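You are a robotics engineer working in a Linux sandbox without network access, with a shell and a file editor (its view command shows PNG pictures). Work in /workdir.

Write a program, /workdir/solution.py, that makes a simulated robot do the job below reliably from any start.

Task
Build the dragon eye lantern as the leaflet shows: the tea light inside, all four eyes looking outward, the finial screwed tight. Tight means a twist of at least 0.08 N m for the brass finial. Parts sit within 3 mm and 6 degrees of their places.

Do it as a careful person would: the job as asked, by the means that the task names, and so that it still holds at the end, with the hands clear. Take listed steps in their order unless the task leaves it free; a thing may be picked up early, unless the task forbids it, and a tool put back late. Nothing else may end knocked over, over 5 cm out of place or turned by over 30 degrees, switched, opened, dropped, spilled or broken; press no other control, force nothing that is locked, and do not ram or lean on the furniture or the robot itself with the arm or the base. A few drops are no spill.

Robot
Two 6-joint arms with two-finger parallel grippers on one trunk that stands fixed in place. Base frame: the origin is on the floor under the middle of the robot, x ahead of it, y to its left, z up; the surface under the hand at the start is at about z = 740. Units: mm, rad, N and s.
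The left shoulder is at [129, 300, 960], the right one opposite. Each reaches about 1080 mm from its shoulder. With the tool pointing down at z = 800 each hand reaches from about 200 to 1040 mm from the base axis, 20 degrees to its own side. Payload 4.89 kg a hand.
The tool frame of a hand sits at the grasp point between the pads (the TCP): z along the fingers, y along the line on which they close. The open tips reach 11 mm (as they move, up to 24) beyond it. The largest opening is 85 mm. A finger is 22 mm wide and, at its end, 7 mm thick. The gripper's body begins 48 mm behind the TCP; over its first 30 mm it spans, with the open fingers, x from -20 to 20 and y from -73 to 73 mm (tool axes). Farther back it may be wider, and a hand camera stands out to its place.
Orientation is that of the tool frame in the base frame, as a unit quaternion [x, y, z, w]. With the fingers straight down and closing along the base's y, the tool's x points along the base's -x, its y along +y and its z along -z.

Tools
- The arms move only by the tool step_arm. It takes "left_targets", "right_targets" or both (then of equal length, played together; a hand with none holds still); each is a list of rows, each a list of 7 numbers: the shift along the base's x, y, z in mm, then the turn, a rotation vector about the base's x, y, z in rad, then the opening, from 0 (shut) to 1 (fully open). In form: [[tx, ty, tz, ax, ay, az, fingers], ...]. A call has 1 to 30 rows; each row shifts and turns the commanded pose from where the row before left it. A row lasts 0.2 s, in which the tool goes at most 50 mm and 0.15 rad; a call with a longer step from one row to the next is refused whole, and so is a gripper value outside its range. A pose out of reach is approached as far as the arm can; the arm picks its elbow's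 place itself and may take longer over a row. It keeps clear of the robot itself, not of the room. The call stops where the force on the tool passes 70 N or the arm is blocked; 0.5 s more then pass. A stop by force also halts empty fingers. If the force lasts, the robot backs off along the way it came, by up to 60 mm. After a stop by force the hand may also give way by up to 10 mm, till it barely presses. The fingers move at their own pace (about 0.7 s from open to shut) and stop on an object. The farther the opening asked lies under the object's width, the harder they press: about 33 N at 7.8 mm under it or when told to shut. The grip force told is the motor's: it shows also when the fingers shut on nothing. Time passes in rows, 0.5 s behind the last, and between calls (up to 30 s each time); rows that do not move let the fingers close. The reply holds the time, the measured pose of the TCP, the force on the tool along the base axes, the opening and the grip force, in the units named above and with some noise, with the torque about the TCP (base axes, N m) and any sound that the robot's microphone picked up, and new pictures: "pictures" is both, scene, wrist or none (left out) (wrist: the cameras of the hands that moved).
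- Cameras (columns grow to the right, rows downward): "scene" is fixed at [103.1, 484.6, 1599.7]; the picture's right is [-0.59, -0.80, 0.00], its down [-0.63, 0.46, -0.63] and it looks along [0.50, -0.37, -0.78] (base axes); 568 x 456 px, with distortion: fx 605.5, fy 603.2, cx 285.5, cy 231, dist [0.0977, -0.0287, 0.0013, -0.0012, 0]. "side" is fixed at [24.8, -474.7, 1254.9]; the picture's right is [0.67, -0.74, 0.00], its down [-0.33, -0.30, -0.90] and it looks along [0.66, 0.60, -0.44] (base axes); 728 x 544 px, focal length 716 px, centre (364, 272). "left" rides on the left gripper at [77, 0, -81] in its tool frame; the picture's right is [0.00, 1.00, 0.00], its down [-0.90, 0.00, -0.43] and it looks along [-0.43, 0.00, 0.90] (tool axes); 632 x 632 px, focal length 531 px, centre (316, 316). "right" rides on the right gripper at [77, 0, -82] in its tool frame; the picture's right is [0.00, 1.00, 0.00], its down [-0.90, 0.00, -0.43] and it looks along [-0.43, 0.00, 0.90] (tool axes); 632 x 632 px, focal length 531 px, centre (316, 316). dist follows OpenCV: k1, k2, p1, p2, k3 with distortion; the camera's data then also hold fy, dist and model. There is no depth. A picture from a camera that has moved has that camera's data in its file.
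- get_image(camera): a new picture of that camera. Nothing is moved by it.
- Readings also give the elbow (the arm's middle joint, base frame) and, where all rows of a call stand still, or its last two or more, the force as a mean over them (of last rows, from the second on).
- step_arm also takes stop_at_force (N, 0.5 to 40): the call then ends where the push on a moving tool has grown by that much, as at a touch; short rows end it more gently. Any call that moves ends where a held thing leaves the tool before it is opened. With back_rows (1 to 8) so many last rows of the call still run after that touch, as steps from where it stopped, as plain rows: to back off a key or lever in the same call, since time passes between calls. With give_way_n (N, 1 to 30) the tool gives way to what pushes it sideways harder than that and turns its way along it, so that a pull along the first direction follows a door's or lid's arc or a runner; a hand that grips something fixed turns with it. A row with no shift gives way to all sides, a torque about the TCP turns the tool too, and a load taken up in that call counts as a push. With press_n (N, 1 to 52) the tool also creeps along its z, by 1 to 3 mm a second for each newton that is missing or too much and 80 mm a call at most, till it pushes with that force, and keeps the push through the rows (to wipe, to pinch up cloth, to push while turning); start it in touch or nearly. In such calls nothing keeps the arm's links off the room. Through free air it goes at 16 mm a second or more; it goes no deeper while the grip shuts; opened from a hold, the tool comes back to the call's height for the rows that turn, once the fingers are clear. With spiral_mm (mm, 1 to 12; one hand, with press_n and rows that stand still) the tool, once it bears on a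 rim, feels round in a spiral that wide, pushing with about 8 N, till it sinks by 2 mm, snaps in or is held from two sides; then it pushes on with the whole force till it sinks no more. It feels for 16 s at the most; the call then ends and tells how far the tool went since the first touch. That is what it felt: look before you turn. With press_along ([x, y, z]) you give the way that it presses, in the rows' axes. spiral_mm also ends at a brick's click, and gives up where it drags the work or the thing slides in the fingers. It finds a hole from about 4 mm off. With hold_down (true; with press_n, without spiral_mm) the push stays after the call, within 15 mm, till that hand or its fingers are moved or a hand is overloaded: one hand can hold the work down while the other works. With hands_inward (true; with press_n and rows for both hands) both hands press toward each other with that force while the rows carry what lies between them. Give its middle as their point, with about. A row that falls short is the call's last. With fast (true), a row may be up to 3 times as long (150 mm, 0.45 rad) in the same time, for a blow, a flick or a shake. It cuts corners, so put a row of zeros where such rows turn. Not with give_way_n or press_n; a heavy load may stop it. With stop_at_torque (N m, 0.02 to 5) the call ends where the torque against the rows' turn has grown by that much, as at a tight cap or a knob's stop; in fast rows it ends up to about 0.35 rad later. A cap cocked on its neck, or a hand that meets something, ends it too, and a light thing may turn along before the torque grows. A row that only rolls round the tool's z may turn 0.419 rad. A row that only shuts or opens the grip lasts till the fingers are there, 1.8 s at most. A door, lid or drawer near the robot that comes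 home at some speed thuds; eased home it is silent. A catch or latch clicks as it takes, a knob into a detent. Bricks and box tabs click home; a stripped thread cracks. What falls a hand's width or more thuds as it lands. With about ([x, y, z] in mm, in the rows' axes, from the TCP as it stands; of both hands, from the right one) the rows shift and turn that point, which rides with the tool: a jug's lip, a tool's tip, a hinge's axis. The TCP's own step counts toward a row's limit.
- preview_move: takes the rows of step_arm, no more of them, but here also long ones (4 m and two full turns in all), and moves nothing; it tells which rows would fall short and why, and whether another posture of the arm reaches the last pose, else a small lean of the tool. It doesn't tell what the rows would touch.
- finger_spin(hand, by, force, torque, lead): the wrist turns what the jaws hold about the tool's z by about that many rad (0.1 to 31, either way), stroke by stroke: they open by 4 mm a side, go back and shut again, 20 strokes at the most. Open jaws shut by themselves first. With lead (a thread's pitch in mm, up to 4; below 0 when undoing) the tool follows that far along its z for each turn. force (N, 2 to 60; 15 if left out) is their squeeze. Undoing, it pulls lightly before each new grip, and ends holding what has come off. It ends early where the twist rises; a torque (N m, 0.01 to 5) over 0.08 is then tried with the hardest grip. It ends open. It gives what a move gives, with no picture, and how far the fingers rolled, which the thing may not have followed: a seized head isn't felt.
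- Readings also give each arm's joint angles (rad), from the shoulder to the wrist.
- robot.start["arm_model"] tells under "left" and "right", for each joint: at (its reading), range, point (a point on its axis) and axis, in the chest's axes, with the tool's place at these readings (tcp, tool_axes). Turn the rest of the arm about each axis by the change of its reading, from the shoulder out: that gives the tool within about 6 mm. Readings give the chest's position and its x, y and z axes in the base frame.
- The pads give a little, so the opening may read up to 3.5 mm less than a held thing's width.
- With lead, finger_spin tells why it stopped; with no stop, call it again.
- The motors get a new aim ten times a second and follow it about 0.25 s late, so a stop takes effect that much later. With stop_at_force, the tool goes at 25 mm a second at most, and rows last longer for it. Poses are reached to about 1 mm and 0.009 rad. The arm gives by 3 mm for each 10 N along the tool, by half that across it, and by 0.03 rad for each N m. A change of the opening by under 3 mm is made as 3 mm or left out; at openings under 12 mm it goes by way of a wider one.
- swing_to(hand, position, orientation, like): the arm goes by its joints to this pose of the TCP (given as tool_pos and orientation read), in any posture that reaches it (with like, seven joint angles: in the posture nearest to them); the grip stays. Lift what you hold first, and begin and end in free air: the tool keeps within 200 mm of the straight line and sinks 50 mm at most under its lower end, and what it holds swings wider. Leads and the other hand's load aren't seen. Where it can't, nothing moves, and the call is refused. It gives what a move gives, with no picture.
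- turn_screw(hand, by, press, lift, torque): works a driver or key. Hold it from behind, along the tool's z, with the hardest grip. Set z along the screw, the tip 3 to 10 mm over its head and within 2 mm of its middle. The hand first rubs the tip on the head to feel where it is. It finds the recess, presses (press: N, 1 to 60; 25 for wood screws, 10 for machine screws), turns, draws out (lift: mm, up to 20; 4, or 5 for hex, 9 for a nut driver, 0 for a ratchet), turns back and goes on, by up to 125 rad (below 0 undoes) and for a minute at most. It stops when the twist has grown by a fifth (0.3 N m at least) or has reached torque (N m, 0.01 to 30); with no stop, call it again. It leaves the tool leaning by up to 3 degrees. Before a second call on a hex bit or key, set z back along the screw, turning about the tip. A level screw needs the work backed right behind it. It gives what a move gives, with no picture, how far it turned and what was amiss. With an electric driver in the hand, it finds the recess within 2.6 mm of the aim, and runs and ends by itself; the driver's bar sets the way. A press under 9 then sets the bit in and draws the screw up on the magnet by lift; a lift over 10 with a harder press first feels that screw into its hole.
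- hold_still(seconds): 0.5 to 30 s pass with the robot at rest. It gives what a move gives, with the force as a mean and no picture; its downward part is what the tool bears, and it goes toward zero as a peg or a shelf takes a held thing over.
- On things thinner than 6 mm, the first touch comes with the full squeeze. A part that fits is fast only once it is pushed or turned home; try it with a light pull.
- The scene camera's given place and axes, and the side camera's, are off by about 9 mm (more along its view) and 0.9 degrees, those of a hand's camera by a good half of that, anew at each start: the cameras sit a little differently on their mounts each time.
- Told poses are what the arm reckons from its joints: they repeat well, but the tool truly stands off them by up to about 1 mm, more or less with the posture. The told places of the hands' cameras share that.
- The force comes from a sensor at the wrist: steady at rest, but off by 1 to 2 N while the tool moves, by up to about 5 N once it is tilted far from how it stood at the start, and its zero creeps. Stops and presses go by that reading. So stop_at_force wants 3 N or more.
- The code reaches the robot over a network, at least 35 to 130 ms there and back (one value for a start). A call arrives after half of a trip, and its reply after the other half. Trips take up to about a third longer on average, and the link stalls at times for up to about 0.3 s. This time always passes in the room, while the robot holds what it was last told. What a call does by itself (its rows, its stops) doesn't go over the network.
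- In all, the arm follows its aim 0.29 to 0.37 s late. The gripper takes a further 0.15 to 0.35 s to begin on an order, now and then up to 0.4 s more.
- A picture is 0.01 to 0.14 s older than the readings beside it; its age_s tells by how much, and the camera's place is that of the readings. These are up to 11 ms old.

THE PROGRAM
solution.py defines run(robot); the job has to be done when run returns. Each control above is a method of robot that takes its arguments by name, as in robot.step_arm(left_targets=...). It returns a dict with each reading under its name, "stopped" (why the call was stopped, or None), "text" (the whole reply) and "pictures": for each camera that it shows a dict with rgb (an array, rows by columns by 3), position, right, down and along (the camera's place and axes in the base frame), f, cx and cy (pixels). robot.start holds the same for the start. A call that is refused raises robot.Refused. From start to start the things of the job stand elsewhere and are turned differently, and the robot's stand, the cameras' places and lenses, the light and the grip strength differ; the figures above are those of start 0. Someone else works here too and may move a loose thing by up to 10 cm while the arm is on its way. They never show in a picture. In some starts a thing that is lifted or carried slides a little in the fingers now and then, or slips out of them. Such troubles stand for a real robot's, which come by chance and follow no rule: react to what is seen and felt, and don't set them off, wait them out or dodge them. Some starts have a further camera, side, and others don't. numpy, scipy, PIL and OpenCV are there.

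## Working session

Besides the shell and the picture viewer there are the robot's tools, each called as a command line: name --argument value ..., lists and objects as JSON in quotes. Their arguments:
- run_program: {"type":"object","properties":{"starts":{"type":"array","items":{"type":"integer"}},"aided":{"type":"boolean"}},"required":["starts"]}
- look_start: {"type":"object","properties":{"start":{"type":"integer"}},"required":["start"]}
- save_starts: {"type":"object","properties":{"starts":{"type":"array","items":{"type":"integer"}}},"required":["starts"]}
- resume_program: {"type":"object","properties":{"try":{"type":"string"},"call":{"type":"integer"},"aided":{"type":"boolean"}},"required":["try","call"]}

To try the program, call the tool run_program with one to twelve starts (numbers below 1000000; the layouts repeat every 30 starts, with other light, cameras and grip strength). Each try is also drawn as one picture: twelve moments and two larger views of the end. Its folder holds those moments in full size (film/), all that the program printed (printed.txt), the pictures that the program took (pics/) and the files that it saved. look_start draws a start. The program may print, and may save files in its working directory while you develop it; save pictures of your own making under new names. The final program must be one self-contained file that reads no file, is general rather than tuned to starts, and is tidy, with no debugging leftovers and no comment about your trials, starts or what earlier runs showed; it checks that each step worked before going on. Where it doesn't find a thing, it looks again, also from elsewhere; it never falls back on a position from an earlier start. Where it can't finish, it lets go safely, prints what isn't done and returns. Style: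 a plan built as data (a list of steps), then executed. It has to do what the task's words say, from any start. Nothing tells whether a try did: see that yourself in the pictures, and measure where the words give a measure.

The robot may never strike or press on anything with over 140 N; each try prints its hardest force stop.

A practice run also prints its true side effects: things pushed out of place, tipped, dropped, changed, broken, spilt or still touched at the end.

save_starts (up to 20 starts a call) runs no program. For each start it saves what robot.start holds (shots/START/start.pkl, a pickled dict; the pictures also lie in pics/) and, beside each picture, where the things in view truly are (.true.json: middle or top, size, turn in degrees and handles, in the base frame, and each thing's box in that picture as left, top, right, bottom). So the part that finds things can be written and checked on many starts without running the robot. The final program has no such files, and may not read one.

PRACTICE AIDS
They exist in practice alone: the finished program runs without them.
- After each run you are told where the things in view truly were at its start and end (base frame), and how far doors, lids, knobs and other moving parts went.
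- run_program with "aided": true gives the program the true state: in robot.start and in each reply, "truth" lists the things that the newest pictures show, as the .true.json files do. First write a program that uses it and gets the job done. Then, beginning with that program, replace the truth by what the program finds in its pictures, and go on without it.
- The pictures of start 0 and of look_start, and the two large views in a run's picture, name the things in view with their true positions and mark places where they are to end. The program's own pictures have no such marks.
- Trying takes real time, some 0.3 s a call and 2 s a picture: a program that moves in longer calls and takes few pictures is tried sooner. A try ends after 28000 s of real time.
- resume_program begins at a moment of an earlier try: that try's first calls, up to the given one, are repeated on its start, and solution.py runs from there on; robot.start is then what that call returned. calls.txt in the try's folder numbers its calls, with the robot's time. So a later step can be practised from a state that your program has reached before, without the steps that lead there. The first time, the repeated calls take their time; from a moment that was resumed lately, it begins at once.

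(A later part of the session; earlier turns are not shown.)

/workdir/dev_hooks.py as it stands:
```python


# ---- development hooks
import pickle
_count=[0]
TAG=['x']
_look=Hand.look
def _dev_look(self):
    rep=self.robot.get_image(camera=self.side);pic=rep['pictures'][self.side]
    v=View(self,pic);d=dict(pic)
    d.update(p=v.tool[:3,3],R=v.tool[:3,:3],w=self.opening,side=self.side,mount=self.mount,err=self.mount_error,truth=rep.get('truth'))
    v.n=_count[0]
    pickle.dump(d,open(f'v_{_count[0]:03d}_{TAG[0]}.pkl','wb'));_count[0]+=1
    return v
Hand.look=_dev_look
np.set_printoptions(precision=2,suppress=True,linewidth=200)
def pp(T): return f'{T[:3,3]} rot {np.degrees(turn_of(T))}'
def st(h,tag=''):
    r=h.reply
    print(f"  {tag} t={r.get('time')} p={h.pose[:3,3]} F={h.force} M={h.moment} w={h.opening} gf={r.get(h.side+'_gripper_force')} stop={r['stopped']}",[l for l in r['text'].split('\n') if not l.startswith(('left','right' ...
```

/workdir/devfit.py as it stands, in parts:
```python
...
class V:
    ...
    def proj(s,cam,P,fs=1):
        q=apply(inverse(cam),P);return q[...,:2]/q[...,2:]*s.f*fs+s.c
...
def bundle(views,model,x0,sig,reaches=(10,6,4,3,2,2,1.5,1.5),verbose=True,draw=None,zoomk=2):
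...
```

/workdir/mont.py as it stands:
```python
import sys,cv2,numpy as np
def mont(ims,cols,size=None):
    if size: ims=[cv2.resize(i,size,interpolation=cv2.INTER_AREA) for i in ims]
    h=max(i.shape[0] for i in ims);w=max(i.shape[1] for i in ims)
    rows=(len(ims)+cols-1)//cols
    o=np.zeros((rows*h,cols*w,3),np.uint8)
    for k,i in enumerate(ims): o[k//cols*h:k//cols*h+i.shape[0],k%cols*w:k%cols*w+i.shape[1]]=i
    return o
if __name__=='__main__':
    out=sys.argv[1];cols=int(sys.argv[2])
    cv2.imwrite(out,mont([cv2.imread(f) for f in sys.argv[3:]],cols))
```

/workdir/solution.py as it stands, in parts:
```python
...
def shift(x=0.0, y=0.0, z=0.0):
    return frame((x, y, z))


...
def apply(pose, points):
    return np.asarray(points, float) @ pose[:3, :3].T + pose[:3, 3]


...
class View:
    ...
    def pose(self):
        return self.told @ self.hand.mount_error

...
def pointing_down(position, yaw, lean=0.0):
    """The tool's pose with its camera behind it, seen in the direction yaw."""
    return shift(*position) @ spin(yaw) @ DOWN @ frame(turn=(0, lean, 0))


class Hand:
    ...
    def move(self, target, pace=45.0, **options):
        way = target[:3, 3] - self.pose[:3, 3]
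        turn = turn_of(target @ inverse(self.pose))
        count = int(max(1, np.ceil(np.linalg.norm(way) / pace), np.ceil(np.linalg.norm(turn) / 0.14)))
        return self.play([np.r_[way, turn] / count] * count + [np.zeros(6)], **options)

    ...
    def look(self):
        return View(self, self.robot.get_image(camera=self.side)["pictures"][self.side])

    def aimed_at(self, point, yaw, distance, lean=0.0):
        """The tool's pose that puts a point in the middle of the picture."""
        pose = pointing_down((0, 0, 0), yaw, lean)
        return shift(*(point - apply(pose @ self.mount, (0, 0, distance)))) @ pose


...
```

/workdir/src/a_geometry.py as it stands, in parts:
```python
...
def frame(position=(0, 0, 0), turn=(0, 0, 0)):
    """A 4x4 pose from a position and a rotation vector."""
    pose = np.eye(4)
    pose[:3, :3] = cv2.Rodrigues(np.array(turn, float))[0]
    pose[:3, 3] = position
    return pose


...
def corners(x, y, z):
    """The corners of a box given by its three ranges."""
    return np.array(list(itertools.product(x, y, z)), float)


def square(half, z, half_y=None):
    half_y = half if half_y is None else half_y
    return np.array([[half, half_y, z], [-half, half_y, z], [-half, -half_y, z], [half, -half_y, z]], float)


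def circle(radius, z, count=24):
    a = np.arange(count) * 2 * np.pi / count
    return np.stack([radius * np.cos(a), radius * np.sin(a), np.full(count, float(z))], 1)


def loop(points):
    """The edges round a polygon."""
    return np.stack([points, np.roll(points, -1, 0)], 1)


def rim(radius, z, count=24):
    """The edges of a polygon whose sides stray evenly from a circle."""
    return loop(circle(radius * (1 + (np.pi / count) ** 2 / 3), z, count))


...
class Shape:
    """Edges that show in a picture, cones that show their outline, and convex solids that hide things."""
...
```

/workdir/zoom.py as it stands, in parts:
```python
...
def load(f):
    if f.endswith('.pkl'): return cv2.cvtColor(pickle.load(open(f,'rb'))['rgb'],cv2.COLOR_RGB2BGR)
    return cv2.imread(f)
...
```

View /workdir/v/a.png

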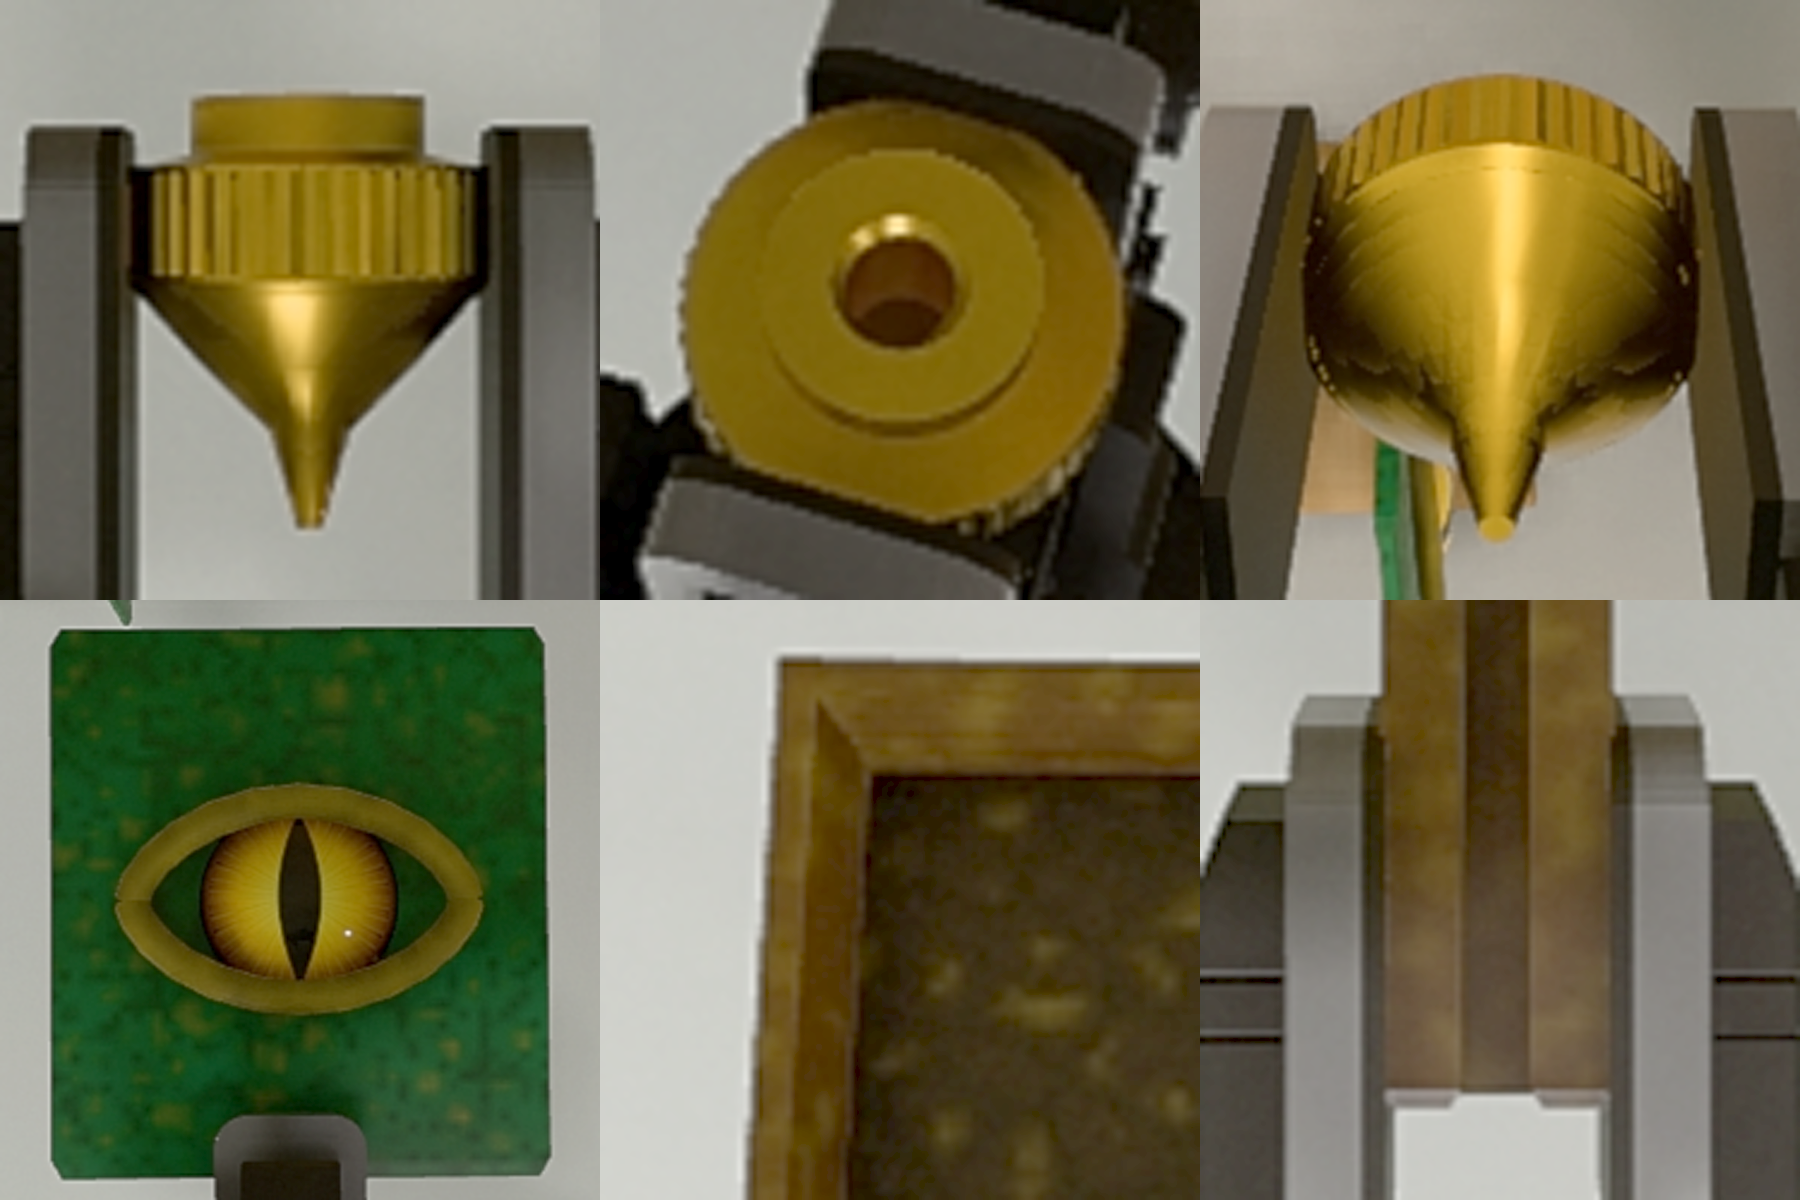

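```bash
cd /workdir; head -32 runs/005_start0/printed.txt | cut -c1-110; cat > m_rest.py <<'E'
from devfit import *
R='runs/004_start0/'
def G(*ns): return [V(glob.glob(R+f'v_{n:03d}_*')[0]) for n in ns]
ML=dict(zip([f'mleft{j}' for j in range(6)],[2.19,-3.04,3.25,*np.radians([-.65,-.07,-.06])]))
MR=dict(zip([f'mright{j}' for j in range(6)],[-.49,-2.57,-1.24,-.0023,.0046,.0011]))
@cached
def pane(w,t,h,c,d,t2):
    e=[]
    for sx in(1,-1):
        for sy in(1,-1):
            e.append([[sx*w,sy*t,d],[sx*w,sy*t,h-d]])
            for z,z2 in((0,d),(h,h-d)): e.append([[sx*w,sy*t,z2],[sx*(w-c),sy*t2,z]])
    e+=[loop(square(w-c,0,t2)),loop(square(w-c,h,t2))]
    return Shape(e,[np.r_[square(w-c,0,t2),square(w,d,t),square(w,h-d,t),square(w-c,h,t2)]])
vs=G(41,42,43,44)+[V(f) for f in sorted(glob.glob('runs/003_start0/v_01[6-9]*'))]
def model(x,v): return [(pane(x,'w t h c d t2'.split()),frame([x[f'x{i}'],x[f'y{i}'],752],[0,0,x[f'a{i}']])@frame(turn=(x[f'l{i}'],0,0))) for i in range(2)]
x0=dict(w=37.5,t=1.9,h=83,c=1.4,d=3,t2=1.3,**ML);sig=dict(w=1,t=1,h=1,c=1,d=1,t2=1)
for i in range(2):
    x0.update({f'x{i}':534+50*i,f'y{i}':386.4+2.3*i,f'a{i}':np.radians(-87.3),f'l{i}':0.055});sig.update({f'x{i}':3,f'y{i}':1,f'a{i}':.02,f'l{i}':.05})
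x=bundle(vs,model,x0,{k:v for k,v in sig.items() if k[-1] in '01' and k!='t2'},reaches=(12,8,6,4,3))
x=bundle(vs,model,x,sig,reaches=(3,2,2,1.5,1.5),draw='v/a.png')
@cached
def fin(r,z0,z1,r2,z2,r3,z3,rc):
    return Shape([rim(r,z0),rim(r-.4,z1),rim(r3,z3,8),rim(rc,0)],[np.r_[circle(r,z0),circle(r,z1),circle(r2,z2)],np.r_[circle(r2,z2),circle(r3,z3)],np.r_[circle(rc,0),circle(rc,z0)]],[(r,z0,r,z1),(r-.4,z1,r2,z2),(r2,z2,r3,z3),(rc,0,rc,z0)])
K='r z0 z1 r2 z2 r3 z3 rc'.split()
vs=G(6,7,8)+[V(f) for f in sorted(glob.glob('runs/003_start0/v_01[45]*'))]
x0=dict(x=511.5,y=210,r=13.4,z0=5,z1=13,r2=3,z2=24,r3=1,z3=31,rc=8.7,**ML);sig=dict(x=1,y=1,r=1,z0=1,z1=1,r2=1,z2=1,r3=1,z3=1)
x=bundle(vs,lambda x,v:[(fin(x,K),frame([x['x'],x['y'],740]))],x0,sig,reaches=(4,3,2,2,1.5,1.5),draw='v/b.png',zoomk=6)
cv2.imwrite('v/a.png',np.r_[cv2.imread('v/a.png'),cv2.imread('v/b.png')[:630]])
E
python3 m_rest.py
```

```text
start    read-cmd [0. 0. 0.] cam-cmd [ 0.2  -0.25 -0.  ] [ 0.01 -0.01 -0.06]
moved    read-cmd [-0.4 -0.8 -0.1] cam-cmd [-0.1  -0.52  0.02] [ 0.05  0.07 -0.01]
still    read-cmd [-0.4  0.  -0.1] cam-cmd [-0.08 -0.06  0.02] [ 0.02  0.05 -0.01]
still    read-cmd [-0.4  0.  -0.1] cam-cmd [-0.08 -0.05 -0.08] [ 0.03  0.05 -0.  ]
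still    read-cmd [-0.4  0.  -0.1] cam-cmd [-0.08 -0.05 -0.08] [ 0.03  0.05 -0.  ]
+x       read-cmd [ 0.  -0.8 -0.4] cam-cmd [ 0.48 -0.45 -0.11] [ 0.03  0.08 -0.01]
+x       read-cmd [-0.3 -0.8 -0.3] cam-cmd [ 0.29 -0.34  0.  ] [ 0.03  0.08 -0.  ]
+x       read-cmd [-0.6 -0.8 -0.3] cam-cmd [-0.01 -0.34 -0.1 ] [ 0.04  0.08 -0.  ]
+x       read-cmd [-0.4  0.2 -0.3] cam-cmd [ 0.21  0.33 -0.19] [ 0.02  0.06 -0.01]
+x       read-cmd [ 0.2 -0.4 -0.1] cam-cmd [ 0.31 -0.36  0.02] [ 0.03  0.06 -0.02]
-x       read-cmd [ 0.5 -0.4 -0.1] cam-cmd [ 0.62 -0.37  0.03] [ 0.03  0.06 -0.02]
-x       read-cmd [ 0.3  0.  -0.3] cam-cmd [ 0.22  0.43 -0.08] [ 0.02  0.06 -0.01]
-x       read-cmd [-0.3 -0.9 -0.2] cam-cmd [-0.08 -0.5   0.01] [ 0.02  0.06 -0.03]
-x       read-cmd [ 0.1 -0.8 -0.2] cam-cmd [ 0.21 -0.49  0.01] [ 0.02  0.07 -0.03]
-x       read-cmd [ 0.4 -0.8 -0.2] cam-cmd [ 0.51 -0.49  0.  ] [ 0.02  0.07 -0.03]
+y       read-cmd [-0.4 -0.5 -0.3] cam-cmd [-0.39 -0.13  0.03] [ 0.04  0.06 -0.01]
+y       read-cmd [-0.4 -0.8 -0.4] cam-cmd [-0.4  -0.52  0.02] [ 0.05  0.07 -0.01]
+y       read-cmd [ 0.1 -0.3 -0.2] cam-cmd [ 0.39 -0.14 -0.09] [ 0.04  0.07 -0.01]
+y       read-cmd [ 0.1 -0.6 -0.2] cam-cmd [ 0.4  -0.44 -0.09] [ 0.04  0.07 -0.01]
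-y       read-cmd [ 0.1 -0.3 -0.2] cam-cmd [ 0.4  -0.15 -0.09] [ 0.03  0.07 -0.01]
-y       read-cmd [ 0.1 -0.  -0.2] cam-cmd [ 0.39  0.16 -0.09] [ 0.04  0.07 -0.01]
-y       read-cmd [-0.3 -0.5 -0.1] cam-cmd [-0.19 -0.36 -0.08] [ 0.03  0.06 -0.02]
-y       read-cmd [-0.3 -0.1 -0.1] cam-cmd [-0.2  -0.06 -0.09] [ 0.03  0.07 -0.01]
-z       read-cmd [-0.3 -0.2 -0.4] cam-cmd [-0.2   0.04 -0.19] [ 0.03  0.07 -0.02]
-z       read-cmd [-0.3 -0.1  0.4] cam-cmd [-0.01  0.15  0.2 ] [ 0.03  0.08 -0.01]
-z       read-cmd [-0.4  0.   0. ] cam-cmd [-0.1   0.17  0.21] [0.03 0.07 0.  ]
-z       read-cmd [-0.2  0.  -0.3] cam-cmd [-0.31  0.11  0.19] [ 0.03  0.08 -0.03]
-z       read-cmd [-0.2 -0.3 -0.2] cam-cmd [-0.08  0.16 -0.07] [ 0.04  0.06 -0.02]
-zz      read-cmd [-0.1 -0.4 -0.3] cam-cmd [ 0.18  0.06 -0.11] [ 0.03  0.08 -0.  ]
-zz      read-cmd [ 0.2 -0.2 -0.1] cam-cmd [ 0.32 -0.07  0.02] [ 0.02  0.06 -0.01]
+zz      read-cmd [-0.2 -0.2 -0.1] cam-cmd [0.01 0.04 0.11] [ 0.03  0.07 -0.02]
+zz      read-cmd [-0.3 -0.2 -0.4] cam-cmd [ 0.12  0.14 -0.08] [ 0.03  0.06 -0.02]
x0=535.29(0.09)  y0=386.25(0.077)  a0=-1.5260(0.0011)  l0=0.0576(0.0012)  x1=585.20(0.099)  y1=388.59(0.082)  a1=-1.5268(0.0016)  l1=0.0602(0.0013)
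median |res| [0.59, 0.55, 0.68, 0.6, 0.92, 0.61, 0.32, 0.84, 0.71, 0.78, 1.04, 0.66, 0.86, 0.63, 0.29, 0.34]
w=37.27(0.064)  t=1.96(0.061)  h=82.57(0.08)  c=1.46(0.2)  d=3.05(0.57)  t2=1.02(0.032)  x0=535.23(0.13)  y0=386.40(0.075)  a0=-1.5280(0.0015)  l0=0.0583(0.0018)  x1=584.92(0.12)  y1=388.57(0.081)  a1=-1.5275(0.0018)  l1=0.0532(0.0017)
median |res| [0.25, 0.2, 0.15, 0.25, 0.51, 0.09, 1.04, 1.49, 1.09, 0.98, 0.13, 0.18, 0.18, 0.24, 0.39, 0.18]
x=511.19(0.11)  y=210.16(0.14)  r=13.73(0.12)  z0=4.80(0.49)  z1=13.01(0.83)  r2=2.84(0.4)  z2=23.96(0.89)  r3=0.87(0.35)  z3=30.75(0.58)
median |res| [0.88, 0.51, 0.74, 0.29, 0.12]
```

View /workdir/v/a.png

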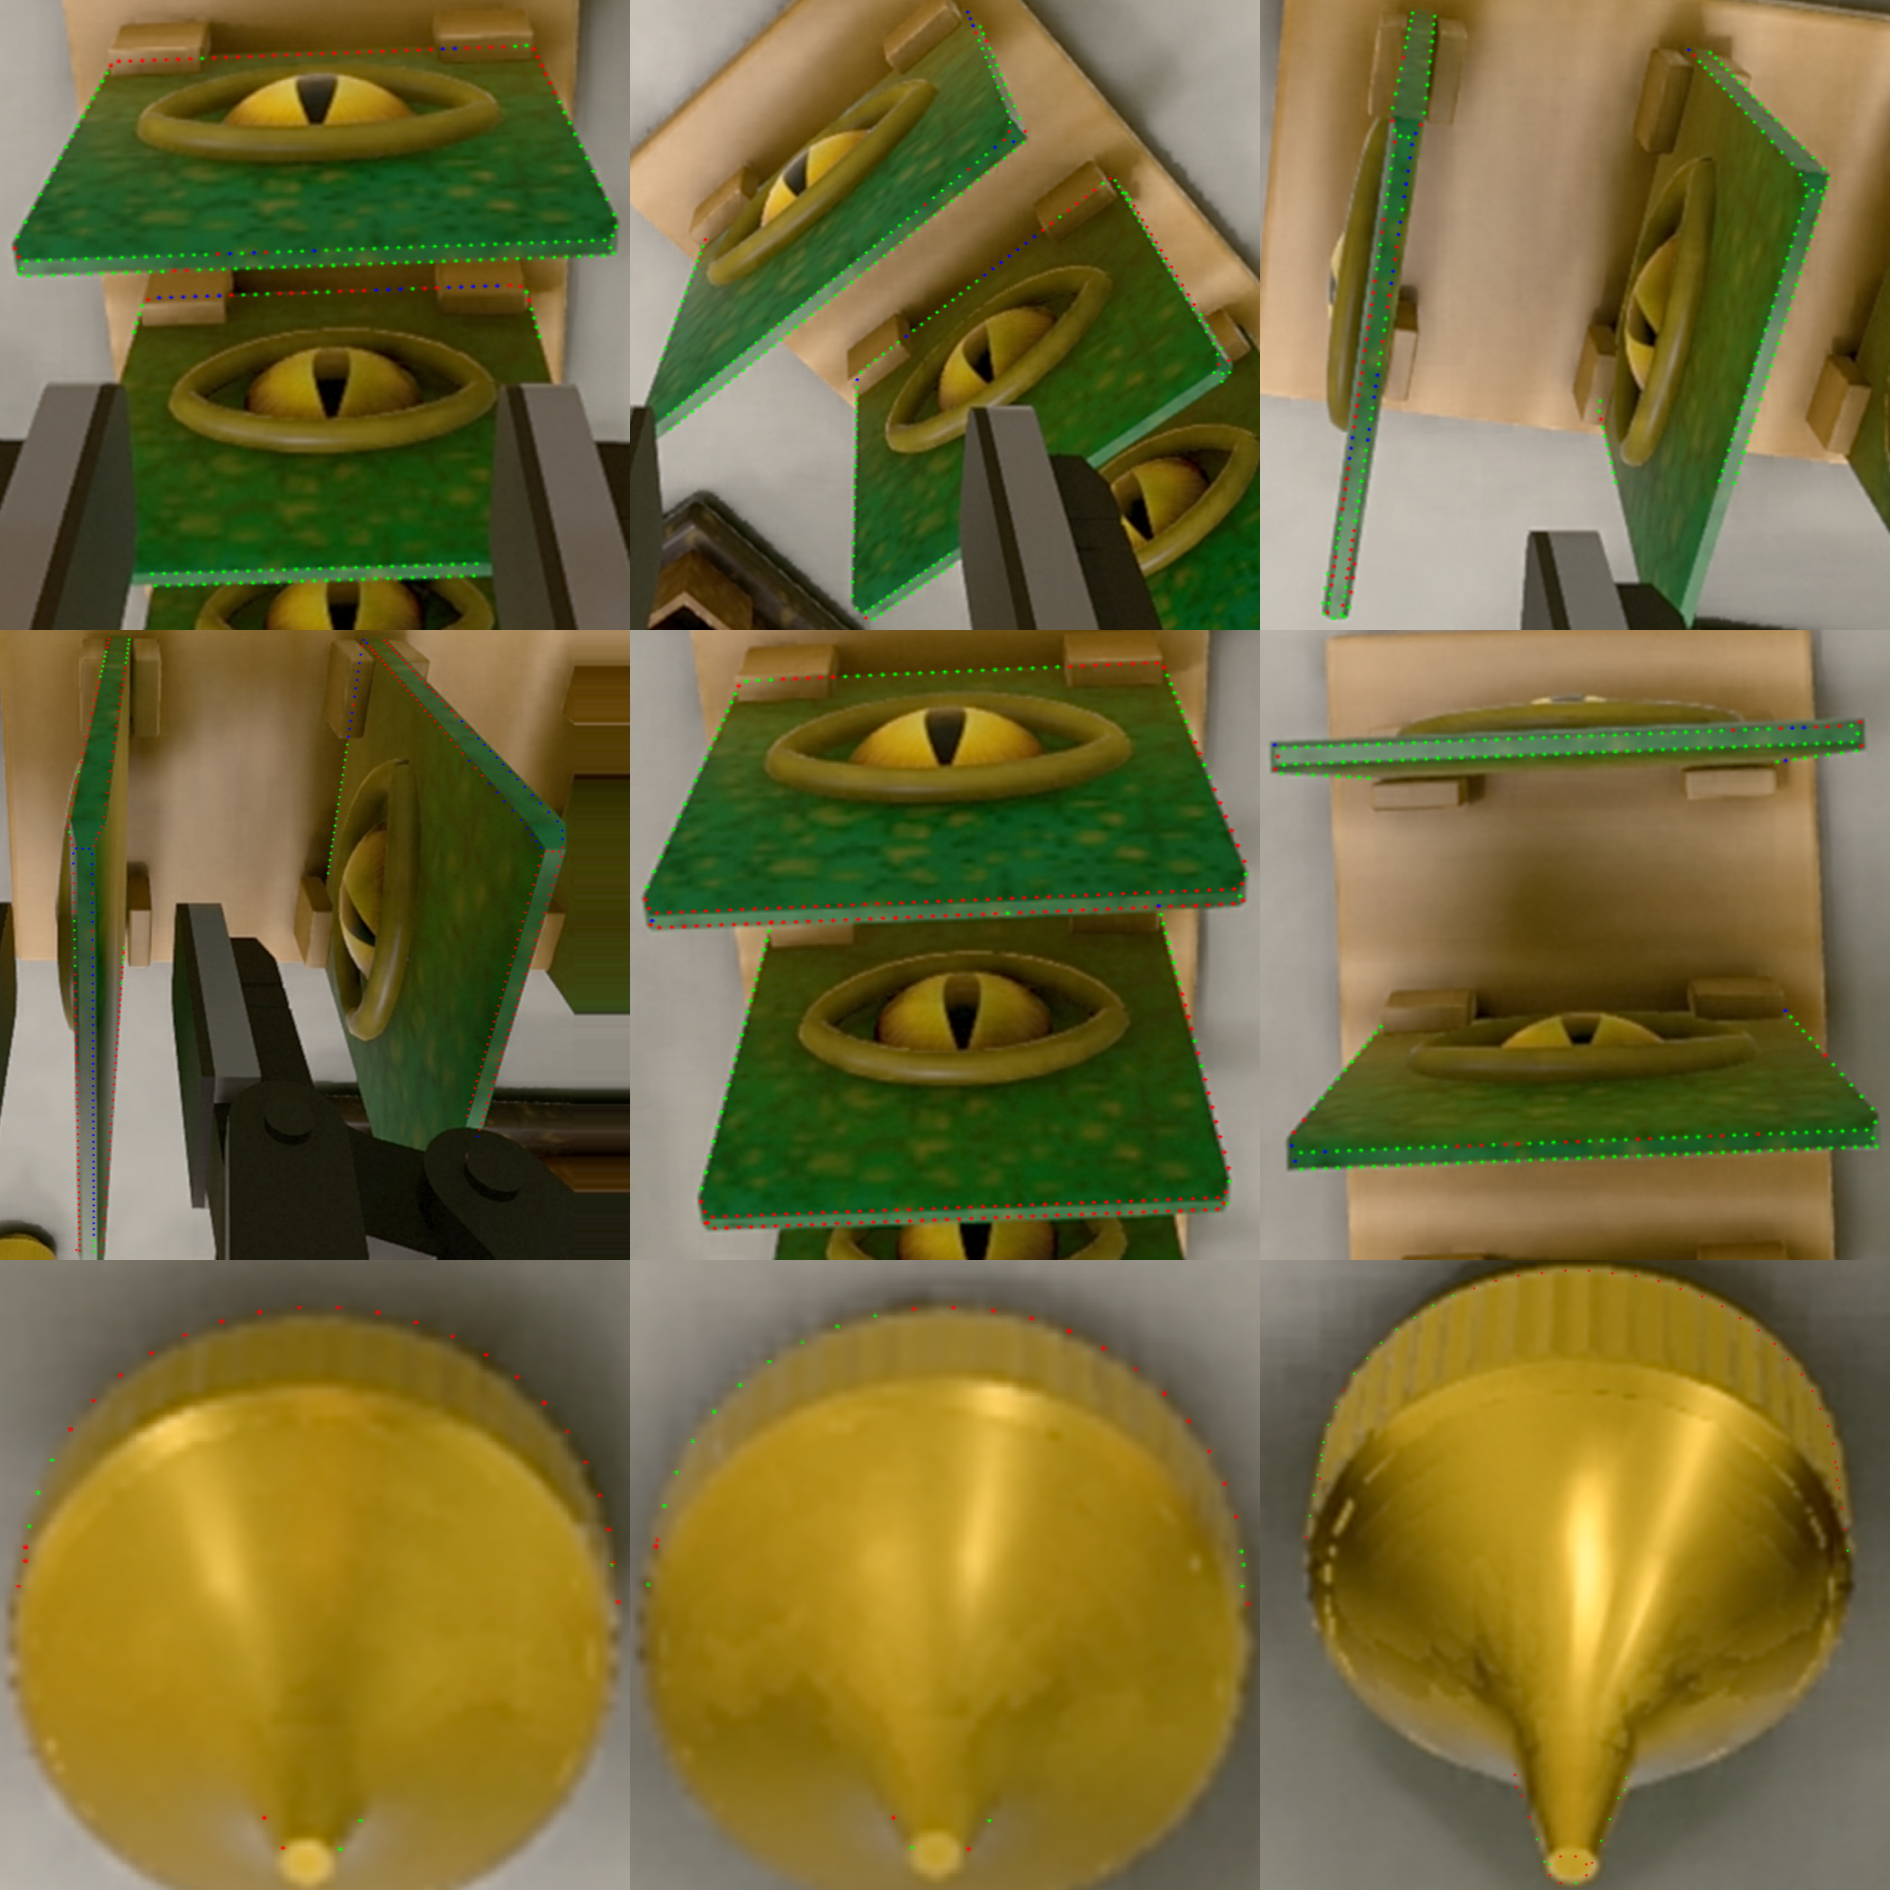

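```bash
cd /workdir; cat > explore4.py <<'E'
def run(robot):
    L=Hand(robot,'left');R=Hand(robot,'right')
    out=[]
    L.move(pointing_down((520,200,930),0));c=apply(L.pose,(0,0,-90))
    R.move(shift(y=-100)@R.pose);R.move(R.aimed_at(c,1.57,380,-1.13))
    for yaw,w in((0,85),(1.57,85),(1.57,48),(1.57,12)):
        L.grip=w;L.move(pointing_down((520,200,930),yaw));L.move(pointing_down((520,200,930),yaw));R.look();out.append(L.pose.copy())
    pickle.dump(out,open('left.pkl','wb'))
E
cat src/[a-d]_*.py dev_hooks.py explore4.py > solution.py
```

```text
(no output)
```

run_program --starts '[0]' --aided true

```text
start 0: the program ran to its end; ended at 20 s after 15 calls; force stops 0; side effects: none; picture: runs/006_start0/film.png
truly, at the start (base frame, mm): lantern base middle [653.0, 230.0, 754.0], turned -180.0 degrees; electric tea light middle [467.0, -157.0, 761.0], turned -5.0 degrees; grooved post middle [457.0, 61.0, 802.0], turned -85.0 degrees; eye pane middle [529.0, 386.0, 793.0], turned -87.0 degrees; grooved post middle [505.0, 65.0, 802.0], turned -85.0 degrees; eye pane middle [579.0, 388.0, 793.0], turned -87.0 degrees; grooved post middle [553.0, 70.0, 802.0], turned -85.0 degrees; eye pane middle [629.0, 390.0, 793.0], turned -87.0 degrees; grooved post middle [600.0, 74.0, 802.0], turned -85.0 degrees; eye pane middle [679.0, 393.0, 793.0], turned -87.0 degrees; lantern roof middle [607.0, -147.0, 772.0], turned 51.0 degrees; brass finial middle [511.0, 210.0, 755.0], turned 28.0 degrees; post holder middle [529.0, 67.0, 753.0], turned -85.0 degrees; pane holder middle [610.0, 389.0, 753.0], turned -87.0 degrees; leaflet middle [858.0, 178.0, 873.0], turned -86.0 degrees; spacer pillar middle [580.0, -315.0, 776.0],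 turned -90.0 degrees
truly, at the end (base frame, mm): lantern base middle [653.0, 230.0, 754.0], turned -180.0 degrees; electric tea light middle [467.0, -157.0, 761.0], turned -5.0 degrees; grooved post middle [457.0, 61.0, 802.0], turned -85.0 degrees; eye pane middle [529.0, 386.0, 793.0], turned -87.0 degrees; grooved post middle [505.0, 65.0, 802.0], turned -85.0 degrees; eye pane middle [579.0, 388.0, 793.0], turned -87.0 degrees; grooved post middle [553.0, 70.0, 802.0], turned -85.0 degrees; eye pane middle [629.0, 390.0, 793.0], turned -87.0 degrees; grooved post middle [600.0, 74.0, 802.0], turned -85.0 degrees; eye pane middle [679.0, 393.0, 793.0], turned -87.0 degrees; lantern roof middle [607.0, -147.0, 772.0], turned 51.0 degrees; brass finial middle [511.0, 210.0, 755.0], turned 28.0 degrees; post holder middle [529.0, 67.0, 753.0], turned -85.0 degrees; pane holder middle [610.0, 389.0, 753.0], turned -87.0 degrees; leaflet middle [858.0, 178.0, 873.0], turned -86.0 degrees; spacer pillar middle [580.0, -315.0, 776.0], turned -90.0 degrees
```

```bash
cd /workdir; cat > m_hand.py <<'E'
from devfit import *
R='runs/006_start0/';P=pickle.load(open(R+'left.pkl','rb'));ims=[]
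for i,f in enumerate(sorted(glob.glob(R+'v_*'))):
    v=V(f);C=v.told@frame([-.49,-2.57,-1.24],[-.0023,.0046,.0011])
    a,z=np.meshgrid(np.arange(-120,120,.5),np.arange(-230,40,.5));o=np.zeros_like(a)
    pts=np.stack([a,o,z] if i==0 else [o,a,z],-1)
    u=v.proj(C,apply(P[i],pts)).astype(np.float32)
    im=(255*(cv2.remap(v.img,u,None,1)[...,::-1]/255)**.5).astype(np.uint8).copy()
    for t in range(-120,120,20): cv2.line(im,((t+120)*2,0),((t+120)*2,540),(0,0,255),1);cv2.putText(im,str(t),((t+120)*2+1,535),0,.35,(255,0,0))
    for t in range(-220,40,20): cv2.line(im,(0,(t+230)*2),(480,(t+230)*2),(0,0,255),1);cv2.putText(im,str(t),(0,(t+230)*2-2),0,.35,(255,0,0))
    ims.append(im)
cv2.imwrite('v/a.png',mont(ims,4))
# holders and leaflet, rectified
def rect(v,C,T,xr,yr,z,k):
    a,b=np.meshgrid(np.arange(*xr,1/k),np.arange(*yr,1/k));u=v.proj(C,apply(T,np.stack([a,b,0*a+z],-1))).astype(np.float32)
    im=cv2.remap(v.img,u,None,1)[...,::-1].astype(np.uint8).copy()
    for t in range(xr[0],xr[1],10): cv2.line(im,(int((t-xr[0])*k),0),(int((t-xr[0])*k),12 if t%50 else 30),(0,0,255))
    for t in range(yr[0],yr[1],10): cv2.line(im,(0,int((t-yr[0])*k)),(12 if t%50 else 30,int((t-yr[0])*k)),(0,0,255))
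    return im
@cached
def board(w,l,z,sx,sy,sz,p,o):
    e=[loop(square(w,z,l))];s=[corners((-w,w),(-l,l),(0,z))]
    for k in range(4):
        c=np.array([0,(k-1.5)*p+o,0]);e.append(loop(square(sx,sz,sy)+c));s.append(corners((-sx,sx),(-sy,sy),(0,sz))+c)
    return Shape(e,s)
def G(*ns): return [V(glob.glob('runs/004_start0/'+f'v_{n:03d}_*')[0]) for n in ns]
ML=dict(zip([f'mleft{j}' for j in range(6)],[2.19,-3.04,3.25,*np.radians([-.65,-.07,-.06])]))
K='w l z sx sy sz p o'.split()
x0=dict(x=529,y=67.5,a=np.radians(-85),w=23,l=95,z=11.5,sx=11.7,sy=11.7,sz=26,p=48,o=0,**ML)
x=bundle(G(25,26,27,29,30,47),lambda x,v:[(board(x,K),frame([x['x'],x['y'],740],[0,0,x['a']]))],x0,dict(x=1,y=1,a=.02,w=1,l=1,z=1,sx=1,sy=1,o=1,p=1),reaches=(4,3,2,2))
@cached
def board2(w,l,z,x1,x2,y1,y2,p,o):
    e=[loop(square(w,z,l))];s=[corners((-w,w),(-l,l),(0,z))]
    for k in range(4):
      for a in(1,-1):
        for b in(1,-1):
            c=np.array([a*(x1+x2)/2,(k-1.5)*p+o+b*(y1+y2)/2,0]);e.append(loop(square((x2-x1)/2,26,(y2-y1)/2)+c));s.append(corners((-(x2-x1)/2,(x2-x1)/2),(-(y2-y1)/2,(y2-y1)/2),(0,26))+c)
    return Shape(e,s)
K2='w l z x1 x2 y1 y2 p o'.split()
x0=dict(x=610,y=389.5,a=np.radians(-87.4),w=46,l=100,z=11.5,x1=20,x2=36,y1=2.5,y2=7,p=50,o=0,**ML)
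x=bundle(G(41,42,43,44,46),lambda x,v:[(board2(x,K2),frame([x['x'],x['y'],740],[0,0,x['a']]))],x0,dict(x=1,y=1,a=.02,w=1,l=1,z=1,x1=2,x2=2,y1=1,y2=1,o=1),reaches=(6,4,3,2,2))
@cached
def leaf(w,h):
    return Shape([loop(np.array([[-w,0,0],[w,0,0],[w,h,0],[-w,h,0.]]))],[corners((-w,w),(0,h),(-1,0))])
vs=[V(f) for f in glob.glob('runs/003_start0/v_020*')+glob.glob('runs/003_start0/v_00[89]*')+glob.glob('runs/003_start0/v_01[0289]*')]
x0=dict(x=762,y=171.5,a=np.radians(-86),s=1.1,w=210,h=297,z=740,**ML)
LP=lambda x:frame([x['x'],x['y'],x['z']],[0,0,x['a']])@frame(turn=(x['s'],0,0))
x=bundle(vs,lambda x,v:[(leaf(x,['w','h']),LP(x))],x0,dict(x=3,y=3,a=.02,s=.05,w=2,h=3,z=1),reaches=(20,14,10,6,4,3,2,2))
v=vs[0];cv2.imwrite('v/b.png',rect(v,v.told@frame([2.19,-3.04,3.25],np.radians([-.65,-.07,-.06])),LP(x),(-220,220),(-10,310),0,2.))
a=cv2.imread('v/a.png');b=cv2.imread('v/b.png');cv2.imwrite('v/a.png',np.r_[a,np.pad(b,((0,0),(0,a.shape[1]-b.shape[1]),(0,0)))])
E
python3 m_hand.py
```

```text
x=529.30(0.3)  y=67.54(0.062)  a=-1.4810(0.00096)  w=22.93(0.062)  l=94.73(0.29)  z=10.57(0.33)  sx=12.02(0.098)  sy=12.09(0.11)  p=48.01(0.097)  o=-0.10(0.32)
median |res| [0.52, 0.48, 0.38, 0.34, 0.52, 0.42]
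x=610.00(0.31)  y=389.87(0.094)  a=-1.5280(0.0011)  w=46.18(0.1)  l=99.90(0.31)  z=10.50(0.35)  x1=20.42(0.2)  x2=35.77(0.16)  y1=3.10(0.1)  y2=7.38(0.088)  o=-0.28(0.32)
median |res| [0.63, 0.27, 0.65, 0.7, 0.78]
x=765.27(0.47)  y=171.61(0.22)  a=-1.4975(0.001)  s=1.0511(0.0049)  w=212.20(0.45)  h=296.61(0.59)  z=741.16(0.56)
median |res| [0.14, 0.12, 0.84, 0.94, 0.65, 0.08, 1.58]
```

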